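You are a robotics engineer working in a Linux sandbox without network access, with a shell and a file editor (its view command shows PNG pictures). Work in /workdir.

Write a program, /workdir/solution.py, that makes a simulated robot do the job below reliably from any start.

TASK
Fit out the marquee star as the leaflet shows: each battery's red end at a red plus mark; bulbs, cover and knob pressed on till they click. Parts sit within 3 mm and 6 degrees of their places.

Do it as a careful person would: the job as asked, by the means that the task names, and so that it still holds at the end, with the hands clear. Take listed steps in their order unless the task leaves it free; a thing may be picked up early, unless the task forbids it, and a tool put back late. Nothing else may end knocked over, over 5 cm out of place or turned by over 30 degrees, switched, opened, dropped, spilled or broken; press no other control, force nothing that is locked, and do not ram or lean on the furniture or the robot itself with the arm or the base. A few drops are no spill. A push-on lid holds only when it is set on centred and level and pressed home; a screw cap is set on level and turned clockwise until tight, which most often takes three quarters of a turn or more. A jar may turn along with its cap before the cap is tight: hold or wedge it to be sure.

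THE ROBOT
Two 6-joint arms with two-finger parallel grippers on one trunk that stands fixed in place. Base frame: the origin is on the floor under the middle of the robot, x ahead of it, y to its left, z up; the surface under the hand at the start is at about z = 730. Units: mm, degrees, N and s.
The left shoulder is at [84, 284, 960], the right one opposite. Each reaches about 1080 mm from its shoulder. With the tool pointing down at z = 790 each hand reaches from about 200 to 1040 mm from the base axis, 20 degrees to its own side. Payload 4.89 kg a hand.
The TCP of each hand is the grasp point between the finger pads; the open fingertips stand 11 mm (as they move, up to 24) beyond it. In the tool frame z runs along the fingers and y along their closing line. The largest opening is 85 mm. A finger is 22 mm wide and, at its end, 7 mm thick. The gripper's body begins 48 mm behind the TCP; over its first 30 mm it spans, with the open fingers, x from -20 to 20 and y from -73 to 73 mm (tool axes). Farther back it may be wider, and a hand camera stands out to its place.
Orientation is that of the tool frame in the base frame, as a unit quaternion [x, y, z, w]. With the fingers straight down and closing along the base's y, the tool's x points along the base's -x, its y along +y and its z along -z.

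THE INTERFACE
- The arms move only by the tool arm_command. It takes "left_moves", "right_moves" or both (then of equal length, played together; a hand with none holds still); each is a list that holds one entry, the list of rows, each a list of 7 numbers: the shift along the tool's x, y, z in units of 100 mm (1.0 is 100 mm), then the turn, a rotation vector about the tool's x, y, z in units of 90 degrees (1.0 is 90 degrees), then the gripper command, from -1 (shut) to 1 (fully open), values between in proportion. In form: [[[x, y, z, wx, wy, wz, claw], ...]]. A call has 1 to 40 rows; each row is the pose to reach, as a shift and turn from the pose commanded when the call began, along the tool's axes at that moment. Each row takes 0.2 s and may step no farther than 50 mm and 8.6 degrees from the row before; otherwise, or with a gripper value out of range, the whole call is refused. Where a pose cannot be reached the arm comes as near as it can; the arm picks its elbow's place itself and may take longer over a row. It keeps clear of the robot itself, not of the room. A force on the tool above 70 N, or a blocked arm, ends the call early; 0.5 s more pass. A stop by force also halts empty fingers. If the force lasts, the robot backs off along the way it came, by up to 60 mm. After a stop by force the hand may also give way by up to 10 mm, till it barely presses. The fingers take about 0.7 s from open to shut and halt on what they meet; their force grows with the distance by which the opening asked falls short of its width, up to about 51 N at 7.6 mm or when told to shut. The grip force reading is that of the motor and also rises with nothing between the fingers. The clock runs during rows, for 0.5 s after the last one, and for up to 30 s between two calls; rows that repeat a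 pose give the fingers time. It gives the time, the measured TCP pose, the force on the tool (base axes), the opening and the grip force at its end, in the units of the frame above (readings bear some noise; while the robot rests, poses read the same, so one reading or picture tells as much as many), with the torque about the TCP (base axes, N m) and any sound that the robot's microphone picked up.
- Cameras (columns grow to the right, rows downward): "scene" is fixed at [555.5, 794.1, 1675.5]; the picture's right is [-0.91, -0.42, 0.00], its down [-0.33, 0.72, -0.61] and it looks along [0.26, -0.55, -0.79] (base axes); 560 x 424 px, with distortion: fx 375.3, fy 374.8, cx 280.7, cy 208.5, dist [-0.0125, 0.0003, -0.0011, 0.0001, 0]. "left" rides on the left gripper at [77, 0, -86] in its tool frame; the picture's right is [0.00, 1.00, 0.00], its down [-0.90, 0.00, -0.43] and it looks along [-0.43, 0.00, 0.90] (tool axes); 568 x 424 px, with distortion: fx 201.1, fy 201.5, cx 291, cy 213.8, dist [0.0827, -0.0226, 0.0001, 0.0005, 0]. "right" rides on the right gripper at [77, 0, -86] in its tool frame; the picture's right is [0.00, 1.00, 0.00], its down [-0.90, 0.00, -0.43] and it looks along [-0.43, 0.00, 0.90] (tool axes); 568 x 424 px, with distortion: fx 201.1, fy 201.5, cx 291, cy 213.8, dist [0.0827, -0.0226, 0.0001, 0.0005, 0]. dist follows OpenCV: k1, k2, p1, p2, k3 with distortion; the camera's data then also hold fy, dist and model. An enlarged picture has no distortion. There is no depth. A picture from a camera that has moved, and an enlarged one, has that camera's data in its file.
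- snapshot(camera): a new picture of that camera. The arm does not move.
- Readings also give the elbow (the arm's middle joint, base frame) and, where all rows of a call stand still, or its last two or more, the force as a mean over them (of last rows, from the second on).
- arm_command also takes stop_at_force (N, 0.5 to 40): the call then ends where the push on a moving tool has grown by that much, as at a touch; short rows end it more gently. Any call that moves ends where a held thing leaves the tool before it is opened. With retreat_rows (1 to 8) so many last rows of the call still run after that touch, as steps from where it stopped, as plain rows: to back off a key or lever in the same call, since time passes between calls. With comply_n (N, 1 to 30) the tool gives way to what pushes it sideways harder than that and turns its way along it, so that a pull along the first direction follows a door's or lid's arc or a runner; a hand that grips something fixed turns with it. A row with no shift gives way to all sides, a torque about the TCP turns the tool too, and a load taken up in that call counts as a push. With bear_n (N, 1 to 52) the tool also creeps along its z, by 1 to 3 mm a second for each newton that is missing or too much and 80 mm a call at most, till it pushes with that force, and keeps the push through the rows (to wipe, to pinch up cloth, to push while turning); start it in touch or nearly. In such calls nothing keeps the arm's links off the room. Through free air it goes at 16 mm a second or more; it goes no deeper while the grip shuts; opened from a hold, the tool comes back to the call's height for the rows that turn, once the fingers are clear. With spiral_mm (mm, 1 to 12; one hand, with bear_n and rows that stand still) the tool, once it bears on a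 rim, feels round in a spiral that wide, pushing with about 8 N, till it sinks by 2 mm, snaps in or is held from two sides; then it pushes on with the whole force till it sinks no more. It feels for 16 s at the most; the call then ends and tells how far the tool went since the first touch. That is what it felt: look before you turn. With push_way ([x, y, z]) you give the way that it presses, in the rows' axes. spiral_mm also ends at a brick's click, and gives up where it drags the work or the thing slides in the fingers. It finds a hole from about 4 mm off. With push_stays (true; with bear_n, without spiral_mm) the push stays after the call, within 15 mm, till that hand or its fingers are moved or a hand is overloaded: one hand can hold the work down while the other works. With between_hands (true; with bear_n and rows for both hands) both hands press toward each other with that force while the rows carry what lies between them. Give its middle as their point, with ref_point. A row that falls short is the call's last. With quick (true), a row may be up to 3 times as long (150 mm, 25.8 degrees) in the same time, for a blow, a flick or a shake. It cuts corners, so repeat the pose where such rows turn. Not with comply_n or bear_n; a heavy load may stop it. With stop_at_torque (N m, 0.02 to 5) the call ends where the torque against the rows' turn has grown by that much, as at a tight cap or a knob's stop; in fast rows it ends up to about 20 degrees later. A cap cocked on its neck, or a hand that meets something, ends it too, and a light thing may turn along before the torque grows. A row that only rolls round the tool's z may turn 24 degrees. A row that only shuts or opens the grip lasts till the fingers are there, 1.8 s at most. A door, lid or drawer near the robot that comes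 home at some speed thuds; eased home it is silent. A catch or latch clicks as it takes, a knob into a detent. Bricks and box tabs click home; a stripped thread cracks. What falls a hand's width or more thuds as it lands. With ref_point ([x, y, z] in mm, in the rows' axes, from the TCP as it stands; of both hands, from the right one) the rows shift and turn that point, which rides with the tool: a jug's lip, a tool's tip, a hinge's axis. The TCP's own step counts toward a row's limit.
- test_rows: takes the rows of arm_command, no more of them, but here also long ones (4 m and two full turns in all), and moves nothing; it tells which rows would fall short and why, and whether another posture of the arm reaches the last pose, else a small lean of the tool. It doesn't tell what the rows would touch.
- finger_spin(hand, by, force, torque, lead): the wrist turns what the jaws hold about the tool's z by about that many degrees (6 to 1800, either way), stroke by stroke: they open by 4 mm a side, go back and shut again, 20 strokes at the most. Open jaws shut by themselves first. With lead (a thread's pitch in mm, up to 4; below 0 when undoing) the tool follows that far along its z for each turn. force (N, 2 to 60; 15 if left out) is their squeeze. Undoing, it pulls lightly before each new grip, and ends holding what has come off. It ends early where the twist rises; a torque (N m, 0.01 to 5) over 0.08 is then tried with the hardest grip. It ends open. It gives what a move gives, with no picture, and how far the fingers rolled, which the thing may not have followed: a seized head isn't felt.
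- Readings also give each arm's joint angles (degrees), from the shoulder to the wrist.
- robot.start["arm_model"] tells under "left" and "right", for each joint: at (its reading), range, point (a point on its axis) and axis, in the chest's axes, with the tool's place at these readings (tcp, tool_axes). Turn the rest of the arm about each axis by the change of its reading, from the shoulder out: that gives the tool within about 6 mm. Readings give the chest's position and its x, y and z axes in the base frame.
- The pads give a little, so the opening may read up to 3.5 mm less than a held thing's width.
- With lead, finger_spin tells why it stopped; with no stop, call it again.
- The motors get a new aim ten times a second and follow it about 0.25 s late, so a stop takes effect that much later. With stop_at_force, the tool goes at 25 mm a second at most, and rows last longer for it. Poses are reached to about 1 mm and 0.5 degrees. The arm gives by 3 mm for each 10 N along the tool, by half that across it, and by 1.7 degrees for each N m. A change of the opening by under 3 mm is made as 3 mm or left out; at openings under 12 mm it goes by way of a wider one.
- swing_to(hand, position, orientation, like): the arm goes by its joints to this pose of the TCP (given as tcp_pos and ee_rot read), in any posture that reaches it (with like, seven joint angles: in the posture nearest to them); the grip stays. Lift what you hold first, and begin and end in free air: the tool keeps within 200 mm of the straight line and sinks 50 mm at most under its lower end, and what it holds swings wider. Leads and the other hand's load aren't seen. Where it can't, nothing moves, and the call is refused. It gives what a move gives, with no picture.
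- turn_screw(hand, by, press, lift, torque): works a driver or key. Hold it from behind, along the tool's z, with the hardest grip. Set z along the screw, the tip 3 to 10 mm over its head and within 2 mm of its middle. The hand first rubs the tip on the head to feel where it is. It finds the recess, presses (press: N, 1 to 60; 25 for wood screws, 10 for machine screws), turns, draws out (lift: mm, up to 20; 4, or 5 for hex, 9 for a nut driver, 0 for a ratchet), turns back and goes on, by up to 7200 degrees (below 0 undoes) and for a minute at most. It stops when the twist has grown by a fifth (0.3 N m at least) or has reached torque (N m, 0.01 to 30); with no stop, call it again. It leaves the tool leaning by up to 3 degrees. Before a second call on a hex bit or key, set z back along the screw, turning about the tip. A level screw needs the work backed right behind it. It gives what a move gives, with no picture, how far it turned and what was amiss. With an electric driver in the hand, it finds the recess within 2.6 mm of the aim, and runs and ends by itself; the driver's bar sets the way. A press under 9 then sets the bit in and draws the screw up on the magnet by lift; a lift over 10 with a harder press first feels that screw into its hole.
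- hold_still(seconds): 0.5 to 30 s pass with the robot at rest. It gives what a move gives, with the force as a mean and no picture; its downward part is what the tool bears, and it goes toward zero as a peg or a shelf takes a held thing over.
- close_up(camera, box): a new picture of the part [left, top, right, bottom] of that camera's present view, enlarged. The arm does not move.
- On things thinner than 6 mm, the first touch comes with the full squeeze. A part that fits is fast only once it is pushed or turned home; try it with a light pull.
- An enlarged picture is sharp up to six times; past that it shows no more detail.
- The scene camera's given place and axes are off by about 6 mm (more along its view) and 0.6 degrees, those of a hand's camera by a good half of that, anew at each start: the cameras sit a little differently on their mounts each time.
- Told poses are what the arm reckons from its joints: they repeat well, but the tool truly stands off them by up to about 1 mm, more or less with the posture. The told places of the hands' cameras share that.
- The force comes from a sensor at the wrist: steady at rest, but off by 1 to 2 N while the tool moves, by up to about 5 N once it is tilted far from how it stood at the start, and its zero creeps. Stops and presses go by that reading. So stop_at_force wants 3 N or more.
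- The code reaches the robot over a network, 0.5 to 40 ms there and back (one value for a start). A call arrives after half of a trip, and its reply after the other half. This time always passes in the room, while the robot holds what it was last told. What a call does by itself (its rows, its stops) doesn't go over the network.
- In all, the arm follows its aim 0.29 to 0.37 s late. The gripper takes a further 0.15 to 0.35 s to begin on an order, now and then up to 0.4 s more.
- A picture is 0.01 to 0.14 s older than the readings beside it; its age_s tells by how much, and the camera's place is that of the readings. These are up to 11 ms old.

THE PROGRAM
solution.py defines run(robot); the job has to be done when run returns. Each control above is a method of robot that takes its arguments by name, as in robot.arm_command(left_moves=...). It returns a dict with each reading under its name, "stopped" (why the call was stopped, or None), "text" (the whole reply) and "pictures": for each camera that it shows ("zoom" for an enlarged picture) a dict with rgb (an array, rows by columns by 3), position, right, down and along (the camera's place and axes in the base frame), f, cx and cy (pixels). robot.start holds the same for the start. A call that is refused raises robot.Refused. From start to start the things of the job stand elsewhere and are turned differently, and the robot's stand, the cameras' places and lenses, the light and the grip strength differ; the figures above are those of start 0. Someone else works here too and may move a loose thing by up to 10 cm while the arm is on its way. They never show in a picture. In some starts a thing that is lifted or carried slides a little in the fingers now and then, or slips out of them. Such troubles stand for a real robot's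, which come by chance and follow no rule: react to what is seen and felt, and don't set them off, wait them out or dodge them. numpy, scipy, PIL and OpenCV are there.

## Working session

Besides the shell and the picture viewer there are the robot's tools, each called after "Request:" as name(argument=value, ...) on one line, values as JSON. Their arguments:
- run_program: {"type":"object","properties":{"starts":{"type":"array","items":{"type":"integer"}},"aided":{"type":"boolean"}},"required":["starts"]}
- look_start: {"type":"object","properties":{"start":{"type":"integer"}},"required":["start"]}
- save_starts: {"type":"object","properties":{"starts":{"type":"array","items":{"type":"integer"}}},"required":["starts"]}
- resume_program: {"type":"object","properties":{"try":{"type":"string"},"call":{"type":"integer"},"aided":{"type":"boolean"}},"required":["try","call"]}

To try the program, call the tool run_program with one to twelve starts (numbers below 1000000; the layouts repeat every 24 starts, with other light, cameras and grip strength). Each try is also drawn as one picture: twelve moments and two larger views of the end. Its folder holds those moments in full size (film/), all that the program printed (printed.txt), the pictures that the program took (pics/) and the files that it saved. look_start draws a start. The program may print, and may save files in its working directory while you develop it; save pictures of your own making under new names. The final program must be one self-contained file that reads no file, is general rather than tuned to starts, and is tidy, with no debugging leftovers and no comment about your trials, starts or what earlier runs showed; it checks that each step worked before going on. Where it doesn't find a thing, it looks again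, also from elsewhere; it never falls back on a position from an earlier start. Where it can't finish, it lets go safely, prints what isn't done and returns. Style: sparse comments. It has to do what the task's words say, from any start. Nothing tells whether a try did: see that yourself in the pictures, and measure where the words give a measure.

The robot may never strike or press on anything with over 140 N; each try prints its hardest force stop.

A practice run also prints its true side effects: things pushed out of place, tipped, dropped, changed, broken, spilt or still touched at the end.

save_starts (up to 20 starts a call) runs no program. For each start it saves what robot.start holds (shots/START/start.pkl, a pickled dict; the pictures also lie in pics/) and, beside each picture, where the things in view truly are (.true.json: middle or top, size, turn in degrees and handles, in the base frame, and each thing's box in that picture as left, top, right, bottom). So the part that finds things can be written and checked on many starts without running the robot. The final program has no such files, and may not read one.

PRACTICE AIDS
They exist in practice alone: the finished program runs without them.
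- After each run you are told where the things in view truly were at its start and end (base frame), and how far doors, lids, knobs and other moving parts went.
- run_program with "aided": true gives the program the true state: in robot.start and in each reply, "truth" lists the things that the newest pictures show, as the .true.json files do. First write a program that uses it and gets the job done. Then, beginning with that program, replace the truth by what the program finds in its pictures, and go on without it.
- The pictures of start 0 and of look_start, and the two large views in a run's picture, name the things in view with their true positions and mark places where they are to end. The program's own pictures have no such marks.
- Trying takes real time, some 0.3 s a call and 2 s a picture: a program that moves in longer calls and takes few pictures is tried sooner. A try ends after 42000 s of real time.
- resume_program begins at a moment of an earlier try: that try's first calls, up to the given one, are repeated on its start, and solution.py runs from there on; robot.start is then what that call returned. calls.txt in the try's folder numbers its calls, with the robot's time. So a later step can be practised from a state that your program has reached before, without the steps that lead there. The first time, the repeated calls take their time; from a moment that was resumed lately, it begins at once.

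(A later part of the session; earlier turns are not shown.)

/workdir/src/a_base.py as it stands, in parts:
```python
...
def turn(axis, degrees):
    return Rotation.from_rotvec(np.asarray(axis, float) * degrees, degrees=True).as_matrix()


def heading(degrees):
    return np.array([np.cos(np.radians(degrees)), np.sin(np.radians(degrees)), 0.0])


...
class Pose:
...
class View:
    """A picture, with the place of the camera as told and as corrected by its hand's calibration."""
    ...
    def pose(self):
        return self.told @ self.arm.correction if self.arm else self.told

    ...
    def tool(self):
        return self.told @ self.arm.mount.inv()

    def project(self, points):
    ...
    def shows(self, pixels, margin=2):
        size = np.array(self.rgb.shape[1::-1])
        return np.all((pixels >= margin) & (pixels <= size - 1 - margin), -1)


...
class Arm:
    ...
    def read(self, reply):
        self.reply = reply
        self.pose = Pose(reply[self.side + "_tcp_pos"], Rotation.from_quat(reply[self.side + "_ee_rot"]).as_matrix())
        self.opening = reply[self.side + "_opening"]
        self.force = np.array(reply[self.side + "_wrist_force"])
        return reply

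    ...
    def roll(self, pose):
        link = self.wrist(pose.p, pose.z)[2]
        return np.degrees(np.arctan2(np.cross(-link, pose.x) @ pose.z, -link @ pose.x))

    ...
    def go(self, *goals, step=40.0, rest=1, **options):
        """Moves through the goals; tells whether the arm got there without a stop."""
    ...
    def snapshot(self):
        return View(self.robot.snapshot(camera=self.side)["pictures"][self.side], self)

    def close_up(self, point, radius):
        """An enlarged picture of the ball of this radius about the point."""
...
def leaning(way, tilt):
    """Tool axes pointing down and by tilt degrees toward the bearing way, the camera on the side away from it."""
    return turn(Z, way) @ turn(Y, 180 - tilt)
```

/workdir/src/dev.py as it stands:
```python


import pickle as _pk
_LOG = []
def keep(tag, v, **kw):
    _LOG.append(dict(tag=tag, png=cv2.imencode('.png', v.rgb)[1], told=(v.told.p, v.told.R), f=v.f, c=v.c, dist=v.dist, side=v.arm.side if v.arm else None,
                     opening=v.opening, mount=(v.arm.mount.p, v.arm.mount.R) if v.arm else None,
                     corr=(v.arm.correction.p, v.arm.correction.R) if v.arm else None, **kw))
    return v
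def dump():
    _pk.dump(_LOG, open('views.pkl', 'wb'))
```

```bash
cd /workdir; cat > off.py <<'E'
import glob,pickle,sys,json
for f in sorted(glob.glob('/workdir/src/[a-z]_*.py')): exec(compile(open(f).read(),f,'exec'))
np.set_printoptions(precision=2,suppress=True,linewidth=170)
class FA:
    def __init__(s,side,m): s.side=side; s.mount=Pose(*m); s.correction=Pose(); s.opening=85
def load(run):
    out=[];arms={}
    for d in pickle.load(open(glob.glob(f'/workdir/runs/{run}*/views.pkl')[0],'rb')):
        a=None
        if d['side']:
            a=arms.setdefault(d['side'],FA(d['side'],d['mount'])); a.correction=Pose(*d['corr'])
        R=d['told'][1]
        v=View(dict(rgb=cv2.imdecode(d['png'],1),position=d['told'][0],right=R[:,0],along=R[:,2],f=d['f'][0],fy=d['f'][1],cx=d['c'][0],cy=d['c'][1],dist=d['dist']),a)
        v.c=np.array(d['c']); v.opening=d['opening']; v.tag=d['tag']; v.d=d; out.append(v)
    return out,arms
def save(f,rgb): cv2.imwrite(f,np.ascontiguousarray(rgb[...,::-1]))
def ortho(v,o,ex,ey,xr,yr,s=3,grid=10):
    xs=np.arange(xr[0],xr[1],1/s); ys=np.arange(yr[0],yr[1],1/s)
    P=np.asarray(o)+xs[None,:,None]*ex+ys[:,None,None]*ey
    uv=v.project(P).astype(np.float32)
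    im=cv2.remap(v.rgb,uv[...,0],uv[...,1],cv2.INTER_LINEAR)
    if grid:
        im=(255*(im/255.)**0.6).astype(np.uint8); g=im.copy()
        for x in range(int(np.ceil(xr[0]/grid))*grid,int(xr[1]),grid):
            cv2.line(g,(int((x-xr[0])*s),0),(int((x-xr[0])*s),9999),(0,255,255),1)
        for y in range(int(np.ceil(yr[0]/grid))*grid,int(yr[1]),grid):
            cv2.line(g,(0,int((y-yr[0])*s)),(9999,int((y-yr[0])*s)),(0,255,255),1)
        im=cv2.addWeighted(im,.7,g,.3,0)
        for x in range(int(np.ceil(xr[0]/grid/2))*grid*2,int(xr[1]),grid*2): cv2.putText(im,str(x),(int((x-xr[0])*s)-8,12),0,.4,(255,0,0),1)
        for y in range(int(np.ceil(yr[0]/grid/2))*grid*2,int(yr[1]),grid*2): cv2.putText(im,str(y),(0,int((y-yr[0])*s)+4),0,.4,(255,0,0),1)
    return im
def tile(ims,cols):
    h=max(i.shape[0] for i in ims); w=max(i.shape[1] for i in ims)
    ims=[np.pad(i,((0,h-i.shape[0]),(0,w-i.shape[1]),(0,0))) for i in ims]
    while len(ims)%cols: ims.append(ims[0]*0)
    return np.vstack([np.hstack(ims[i:i+cols]) for i in range(0,len(ims),cols)])
E
python3 - <<'E'
from off import *
V,A=load('006')
ims=[]
for v in V:
    if v.tag in('g_side_wide','g_side_38','g_front_38','g_front_85'):
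        T=Pose(*v.d['other']); print(v.tag,v.d.get('o'))
        if v.tag=='g_side_wide': ims.append(ortho(v,T.p,T.x,T.z,(-100,220),(-350,40),1.55,20))
        elif 'side' in v.tag: ims.append(ortho(v,T.p,T.x,T.z,(-50,120),(-170,30)))
        else: ims.append(ortho(v,T.p,T.y,T.z,(-85,85),(-170,30)))
save('tmp/a.png',tile(ims,2))
E
```

```text
g_side_wide None
g_side_38 37.6
g_front_85 85.1
g_front_38 38.0
```

View /workdir/tmp/a.png

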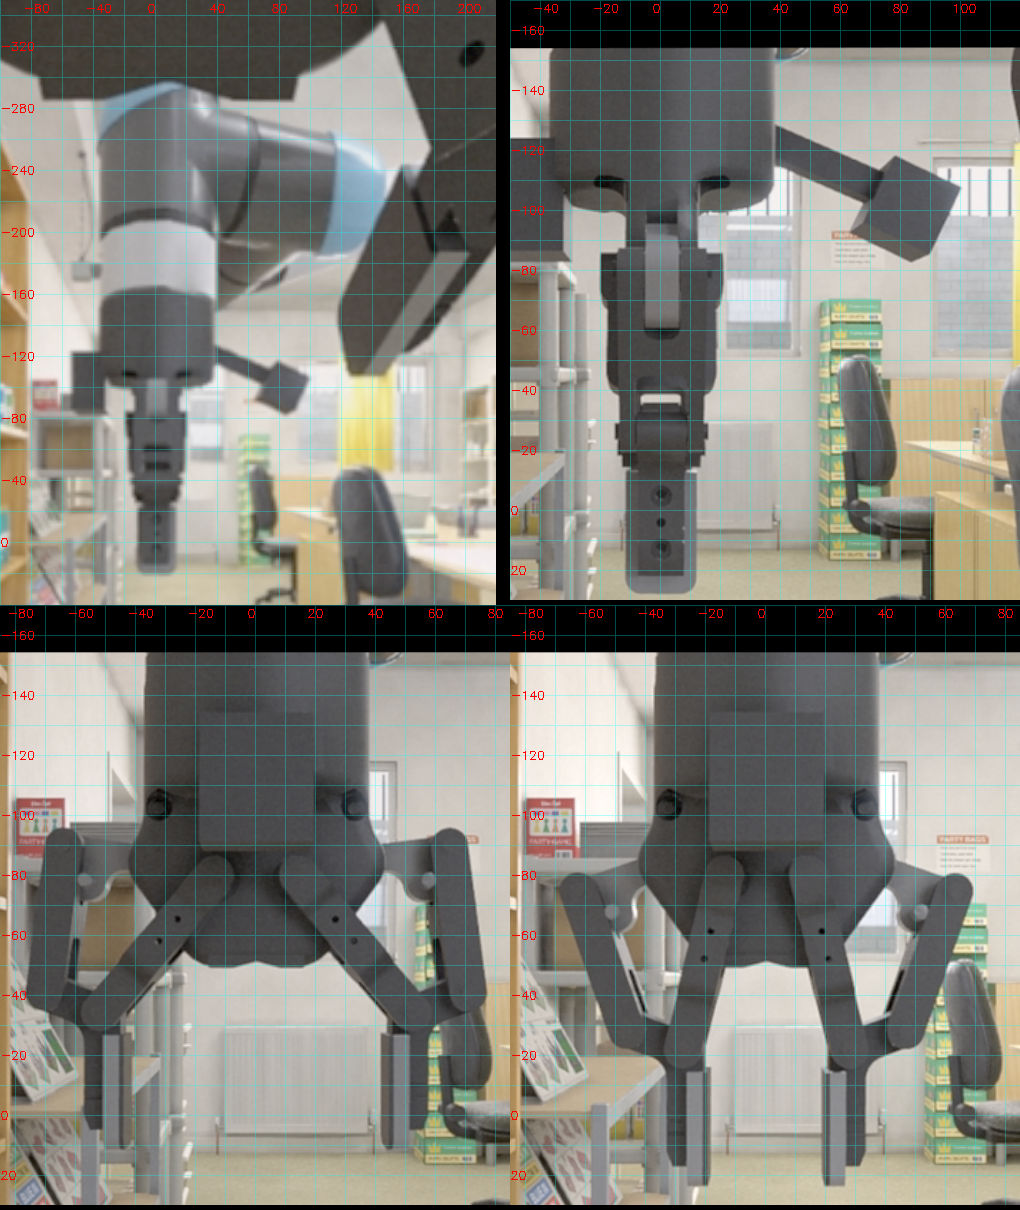

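```bash
cd /workdir
python3 - <<'E'
from off import *
V,A=load('006')
S=[v for v in V if v.tag=='star']; B=[v for v in V if v.tag=='bayz']; Zs=[v for v in V if v.tag=='starz']
ims=[ortho(S[4],[811,100,750],Y,X,(-150,150),(-180,150),1.9,10),ortho(B[4],[811,100,750],Y,X,(-95,95),(-190,-50),3,10),Zs[1].rgb,]
save('tmp/a.png',tile(ims,3))
E
```

```text
(no output)
```

View /workdir/tmp/a.png

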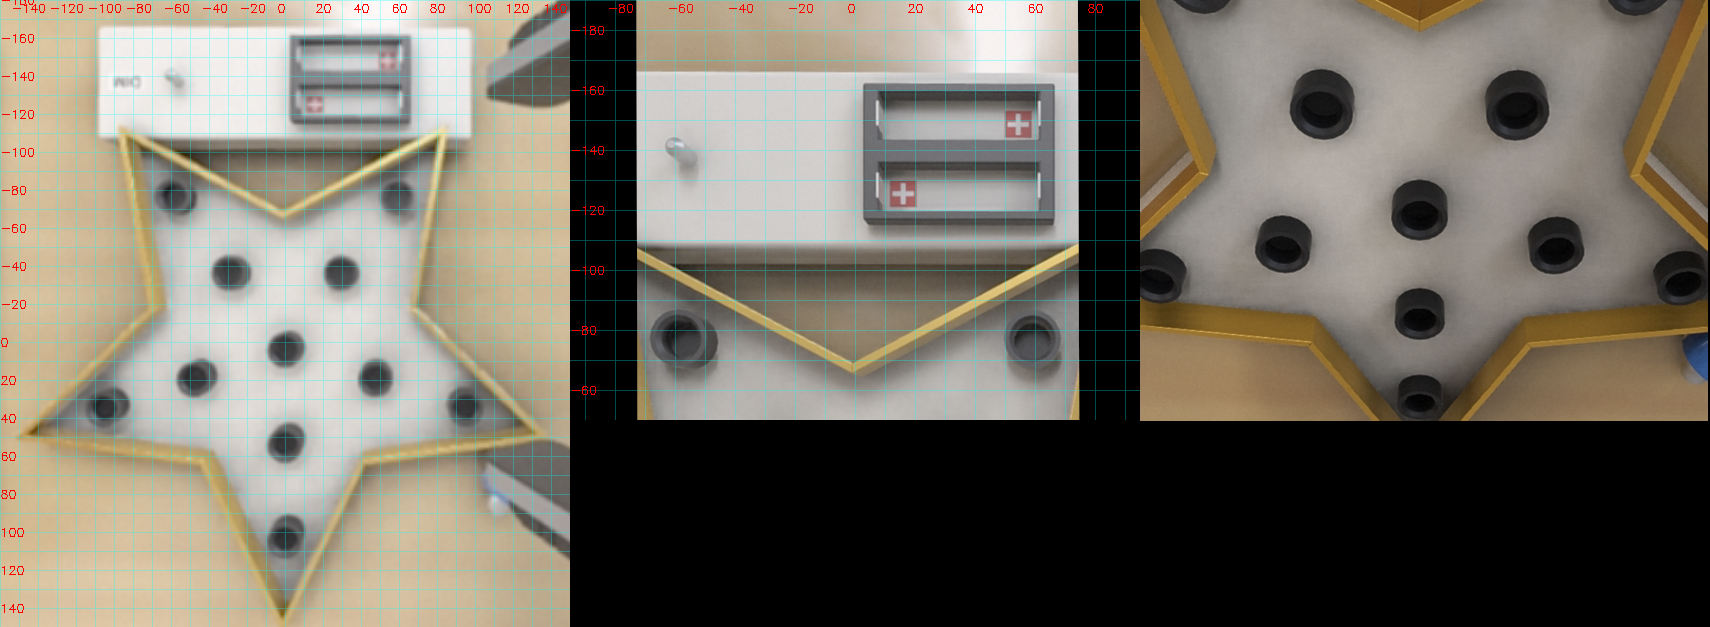

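```bash
cd /workdir; cat > src/b_outline.py <<'E'


# ---------------------------------------------------------------- shapes and their outlines

def box(xs, ys, zs):
    return np.array(list(itertools.product(xs, ys, zs)), float)


def lathe(profile, n=28):
    """Points of a body turned about z; the profile lists (radius, z)."""
    a = np.arange(n) * 2 * np.pi / n
    return np.concatenate([np.column_stack([r * np.cos(a), r * np.sin(a), np.full(n, z)]) for r, z in profile])


def fingertip(opening):
    """How far the fingertips stand beyond the TCP."""
    return np.sqrt(57.15 ** 2 - (opening / 2 - 5.1) ** 2) - 32.4


def finger_bodies(opening):
    tip, y = fingertip(opening), opening / 2
    bodies = [box((-21, 21), (-30, 30), (-60, -47))]
    for s in (1, -1):
        bodies += [box((-12, 12), (s * (y - 1), s * (y + 9)), (tip - 38, tip + 1)),
                   box((-9, 9), (s * y, s * (y + 15)), (tip - 38, tip - 5)),
                   np.vstack([box((-16, 16), (s * y, s * (y + 32)), (tip - 38,)), box((-21, 21), (s * 6, s * 72), (-75,))])]
    return bodies


def sample(image, pixels):
    return ndimage.map_coordinates(image, [pixels[..., 1], pixels[..., 0]], order=1, mode="nearest")


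def silhouette(view, bodies, grow=0):
    mask = np.zeros(view.rgb.shape[:2], np.uint8)
    for body in bodies:
        hull = cv2.convexHull(np.clip(view.project(body), -20000, 20000).round().astype(np.int32))
        cv2.fillConvexPoly(mask, hull, 1)
    return cv2.dilate(mask, np.ones((2 * grow + 1,) * 2, np.uint8)) > 0


def behind_fingers(view, grow=2):
    if view.arm is None:
        return np.zeros(view.rgb.shape[:2], bool)
    return silhouette(view, [view.tool(body) for body in finger_bodies(view.opening)], grow)


class Outline:
    """The outline of a convex body in a picture whose likeness is high inside the body and low around it."""

    def __init__(self, view, likeness, body, hidden=None, beside=(), least=0.2, seen=None):
        self.view, self.likeness, self.body = view, likeness, body
        self.hidden = behind_fingers(view) if hidden is None else hidden
        self.beside, self.least, self.seen = beside, least, seen

    def match(self, bodies, reach):
        """Looks for the edge within reach mm of where the bodies put it."""
        view, points = self.view, bodies[self.body]
        pixels = view.project(points)
        self.scale = view.f[0] / max((points.mean(0) - view.pose.p) @ view.pose.z, 20)
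        hull = cv2.convexHull(pixels.astype(np.float32), returnPoints=False).ravel()
        sides = pixels[np.roll(hull, -1)] - pixels[hull]
        lengths = np.linalg.norm(sides, axis=1) + 1e-9
        ends = np.cumsum(lengths)
        n = int(np.clip(ends[-1] / max(2.5, 1.2 * self.scale), 12, 120))
        along = (np.arange(n) + 0.5) * ends[-1] / n
        k = np.searchsorted(ends, along)
        self.i, self.j, self.s = hull[k], np.roll(hull, -1)[k], 1 - (ends[k] - along)[:, None] / lengths[k, None]
        normal = sides[k, ::-1] * [1, -1] / lengths[k, None]
        spots = self.spots(bodies)
        at = view.project(spots)
        width = int(np.ceil(max(reach * self.scale, 2.0))) + 3
        offsets = np.arange(-width, width + 0.1, 0.5)
        profile = sample(self.likeness, at[:, None] + offsets[:, None] * normal[:, None])
        drop = -ndimage.gaussian_filter1d(profile, 2.0, axis=1, order=1, mode="nearest") * 6.5
        best = 6 + np.argmax((drop * (1 - 0.5 * (offsets / width) ** 2))[:, 6:-6], axis=1)
        a, b, c = (drop[np.arange(n), best + d] for d in (-1, 0, 1))
        shift = offsets[best] + 0.5 * np.clip((a - c) / np.minimum(2 * (a - 2 * b + c), -1e-6), -1, 1)
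        edge = at + shift[:, None] * normal
        hidden = self.hidden | silhouette(view, [bodies[m] for m in self.beside], 2) if self.beside else self.hidden
        free = view.shows(at) & view.shows(edge)
        for uv in (at, edge):
            uv = np.clip(uv.round().astype(int), 0, np.array(hidden.shape[::-1]) - 1)
            free &= ~hidden[uv[:, 1], uv[:, 0]]
        if self.seen:
            free &= self.seen(spots, view.pose.p)
        good = free & (b > self.least)
        self.sought = int(free.sum())
        self.i, self.j, self.s, self.normal, self.edge = self.i[good], self.j[good], self.s[good], normal[good], edge[good]

    def spots(self, bodies):
        points = bodies[self.body]
        return points[self.i] * (1 - self.s) + points[self.j] * self.s

    def misfit(self, bodies):
        return np.sum((self.view.project(self.spots(bodies)) - self.edge) * self.normal, 1) / self.scale


def fit_outlines(outlines, bodies_at, spread, reaches=(4, 2, 1), extra=None, start=None):
    """Finds the numbers x, each within about its spread of zero, for which bodies_at(x) fits the outlines."""
    spread = np.array(spread, float)
    x = np.zeros(len(spread)) if start is None else np.array(start, float)
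    for reach in reaches:
        bodies = bodies_at(x)
        for outline in outlines:
            outline.match(bodies, reach)
        matched = [outline for outline in outlines if len(outline.i)]
        soft = max(0.25, reach / 4)

        def residuals(x):
            bodies = bodies_at(x)
            r = np.concatenate([outline.misfit(bodies) for outline in matched] + [[]])
            return np.concatenate([np.sign(r) * soft * np.sqrt(np.log1p((r / soft) ** 2)), x / spread, extra(x) if extra else []])

        x = least_squares(residuals, x, method="lm", max_nfev=12 * (len(x) + 1), xtol=1e-4, ftol=1e-4).x
    bodies = bodies_at(x)
    for outline in outlines:
        outline.agreed = int(np.sum(np.abs(outline.misfit(bodies)) < max(0.7, 0.8 / outline.scale)))
    return x


def agreement(outlines):
    """The share of the visible outline that lies on an edge."""
    return sum(o.agreed for o in outlines) / max(sum(o.sought for o in outlines), 10)


def nudged(pose, x):
    """The pose shifted by x[:3] mm and turned about its origin by x[3:6] degrees."""
    return Pose(pose.p + x[:3], Rotation.from_rotvec(x[3:6], degrees=True).as_matrix() @ pose.R)
E
cat > tmp/ba.py <<'E'
from off import *
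import time
V,A=load('006')
V=[v for v in V if v.tag in('starz','bayz')]
def dark(v):
    g=v.rgb.max(2).astype(np.float32); return 1-g/np.percentile(g,80)
def red(v):
    c=v.rgb.astype(np.float32); return 1-c[...,1]/np.percentile(c[...,1],80)
names='r z0 z1 R bx by bw bl bz0 bz1 px1 py1 px2 py2 pz ps'.split()
g0=np.array([9,738,748,50,-140,36,22,31,748,756,-151,55,-129,17,748,4.5])
def bodies(x):
    A['left'].correction=nudged(Pose(),x[:6]); A['right'].correction=nudged(Pose(),x[6:12])
    S=Pose([811+x[12],100+x[13],0],turn(Z,x[14]))
    r,z0,z1,R,bx,by,bw,bl,bz0,bz1,px1,py1,px2,py2,pz,ps=g0+x[15:]
    out=[S(lathe([(r,z0),(r,z1)])+(R*heading(72*k) if k<5 else 0)) for k in range(6)]
    out.append(S(box((bx-bw,bx+bw),(by-bl,by+bl),(bz0,bz1))))
    for px,py in((px1,py1),(px2,py2)): out.append(S(box((px-ps,px+ps),(py-ps,py+ps),(pz,))))
    return out
O=[]
for v in V:
    d=dark(v); h=behind_fingers(v,8)
    c=v.rgb.astype(np.float32); rd=np.clip((c[...,0]-c[...,1])/100,0,1)
    O+=[Outline(v,d,k,h) for k in (range(6) if v.tag=='starz' else [6])]
    if v.tag=='bayz' and -v.pose.z[2]>0.93: O+=[Outline(v,rd,k,h) for k in (7,8)]
t=time.time()
x=fit_outlines(O,bodies,[5,5,5,.5,.5,.5]*2+[20,20,5]+[10]*len(g0),(6,4,2,1))
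print(time.time()-t,x[:6],x[6:12],x[12:15]); print(dict(zip(names,np.round(g0+x[15:],2).tolist())),agreement(O))
B=bodies(x)
for v in V:
    os=[o for o in O if o.view is v]
    r=np.concatenate([o.misfit(B) for o in os])
    y=fit_outlines(os,lambda y:[b+y for b in B],[5,5,5],(1,))
    r2=np.concatenate([o.misfit([b+y for b in B]) for o in os])
    print(v.tag,v.arm.side,len(r),round(r.std(),2),y,round(np.median(abs(r2)),3))
pickle.dump(x,open('tmp/ba.pkl','wb'))
E
PYTHONPATH=. python3 tmp/ba.py
```

```text
Traceback (most recent call last):
  File "/workdir/tmp/ba.py", line 1, in <module>
    from off import *
  File "/workdir/off.py", line 2, in <module>
    for f in sorted(glob.glob('/workdir/src/[a-z]_*.py')): exec(compile(open(f).read(),f,'exec'))
                                                           ~~~~^^^^^^^^^^^^^^^^^^^^^^^^^^^^^^^^^^
  File "/workdir/src/a_base.py", line 3, in <module>
    import cv2
ModuleNotFoundError: No module named 'cv2'
```

```bash
cd /workdir; echo $PYTHONPATH; printf '#!/bin/bash\nPYTHONPATH=/workdir:$PYTHONPATH exec python3 "$@"\n' > py; chmod +x py; ./py tmp/ba.py
```

```text
3.3558459281921387 [ 1.75 -0.99 -1.62 -0.21 -0.02 -0.26] [-0.61  0.19 -4.13 -0.08 -0.49 -0.19] [ 2.46 -0.26  0.22]
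{'r': 9.47, 'z0': 740.95, 'z1': 750.15, 'R': 50.38, 'bx': -140.99, 'by': 35.32, 'bw': 22.16, 'bl': 31.11, 'bz0': 751.8, 'bz1': 757.68, 'px1': -152.57, 'py1': 54.46, 'px2': -129.45, 'py2': 16.28, 'pz': 751.48, 'ps': 4.47} 0.788887094168955
starz left 305 0.11 [ 0.07  0.01 -0.01] 0.047
bayz left 148 0.27 [ 0.26 -0.25  0.02] 0.045
starz left 323 0.11 [ 0.22  0.07 -0.42] 0.042
bayz left 119 0.25 [ 0.4   0.14 -0.78] 0.051
starz left 319 0.1 [-0.   -0.06 -0.01] 0.044
bayz left 88 0.07 [-0.03  0.04  0.17] 0.017
starz left 325 0.21 [0.21 0.02 0.27] 0.05
bayz left 93 0.15 [0.41 0.35 0.67] 0.024
starz left 320 0.13 [ 0.12 -0.01  0.08] 0.043
bayz left 156 0.09 [0.18 0.11 0.51] 0.034
starz left 322 0.13 [-0.04  0.12 -0.2 ] 0.045
bayz left 99 0.13 [-0.15 -0.02 -0.25] 0.026
starz left 331 0.39 [0.25 0.45 0.05] 0.051
bayz left 165 0.35 [ 0.12  0.44 -0.21] 0.042
starz left 328 0.09 [ 0.04 -0.05 -0.12] 0.042
bayz left 145 0.08 [0.03 0.   0.27] 0.03
starz right 319 0.14 [-0.18 -0.17  0.54] 0.089
bayz right 151 0.17 [-0.31  0.36 -0.81] 0.045
starz right 320 0.91 [-1.18 -1.27  0.56] 0.175
bayz right 117 1.03 [-1.03  0.33 -0.93] 0.069
starz right 326 0.46 [-0.65 -0.6   0.83] 0.14
bayz right 110 0.33 [-0.79  0.6  -0.79] 0.048
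starz right 165 1.1 [-1.88 -0.53 -0.71] 0.164
bayz right 100 0.48 [ 0.02 -1.13  1.49] 0.029
starz right 330 0.9 [-1.4   0.89  1.68] 0.095
bayz right 128 1.06 [0.8  1.   0.94] 0.018
```

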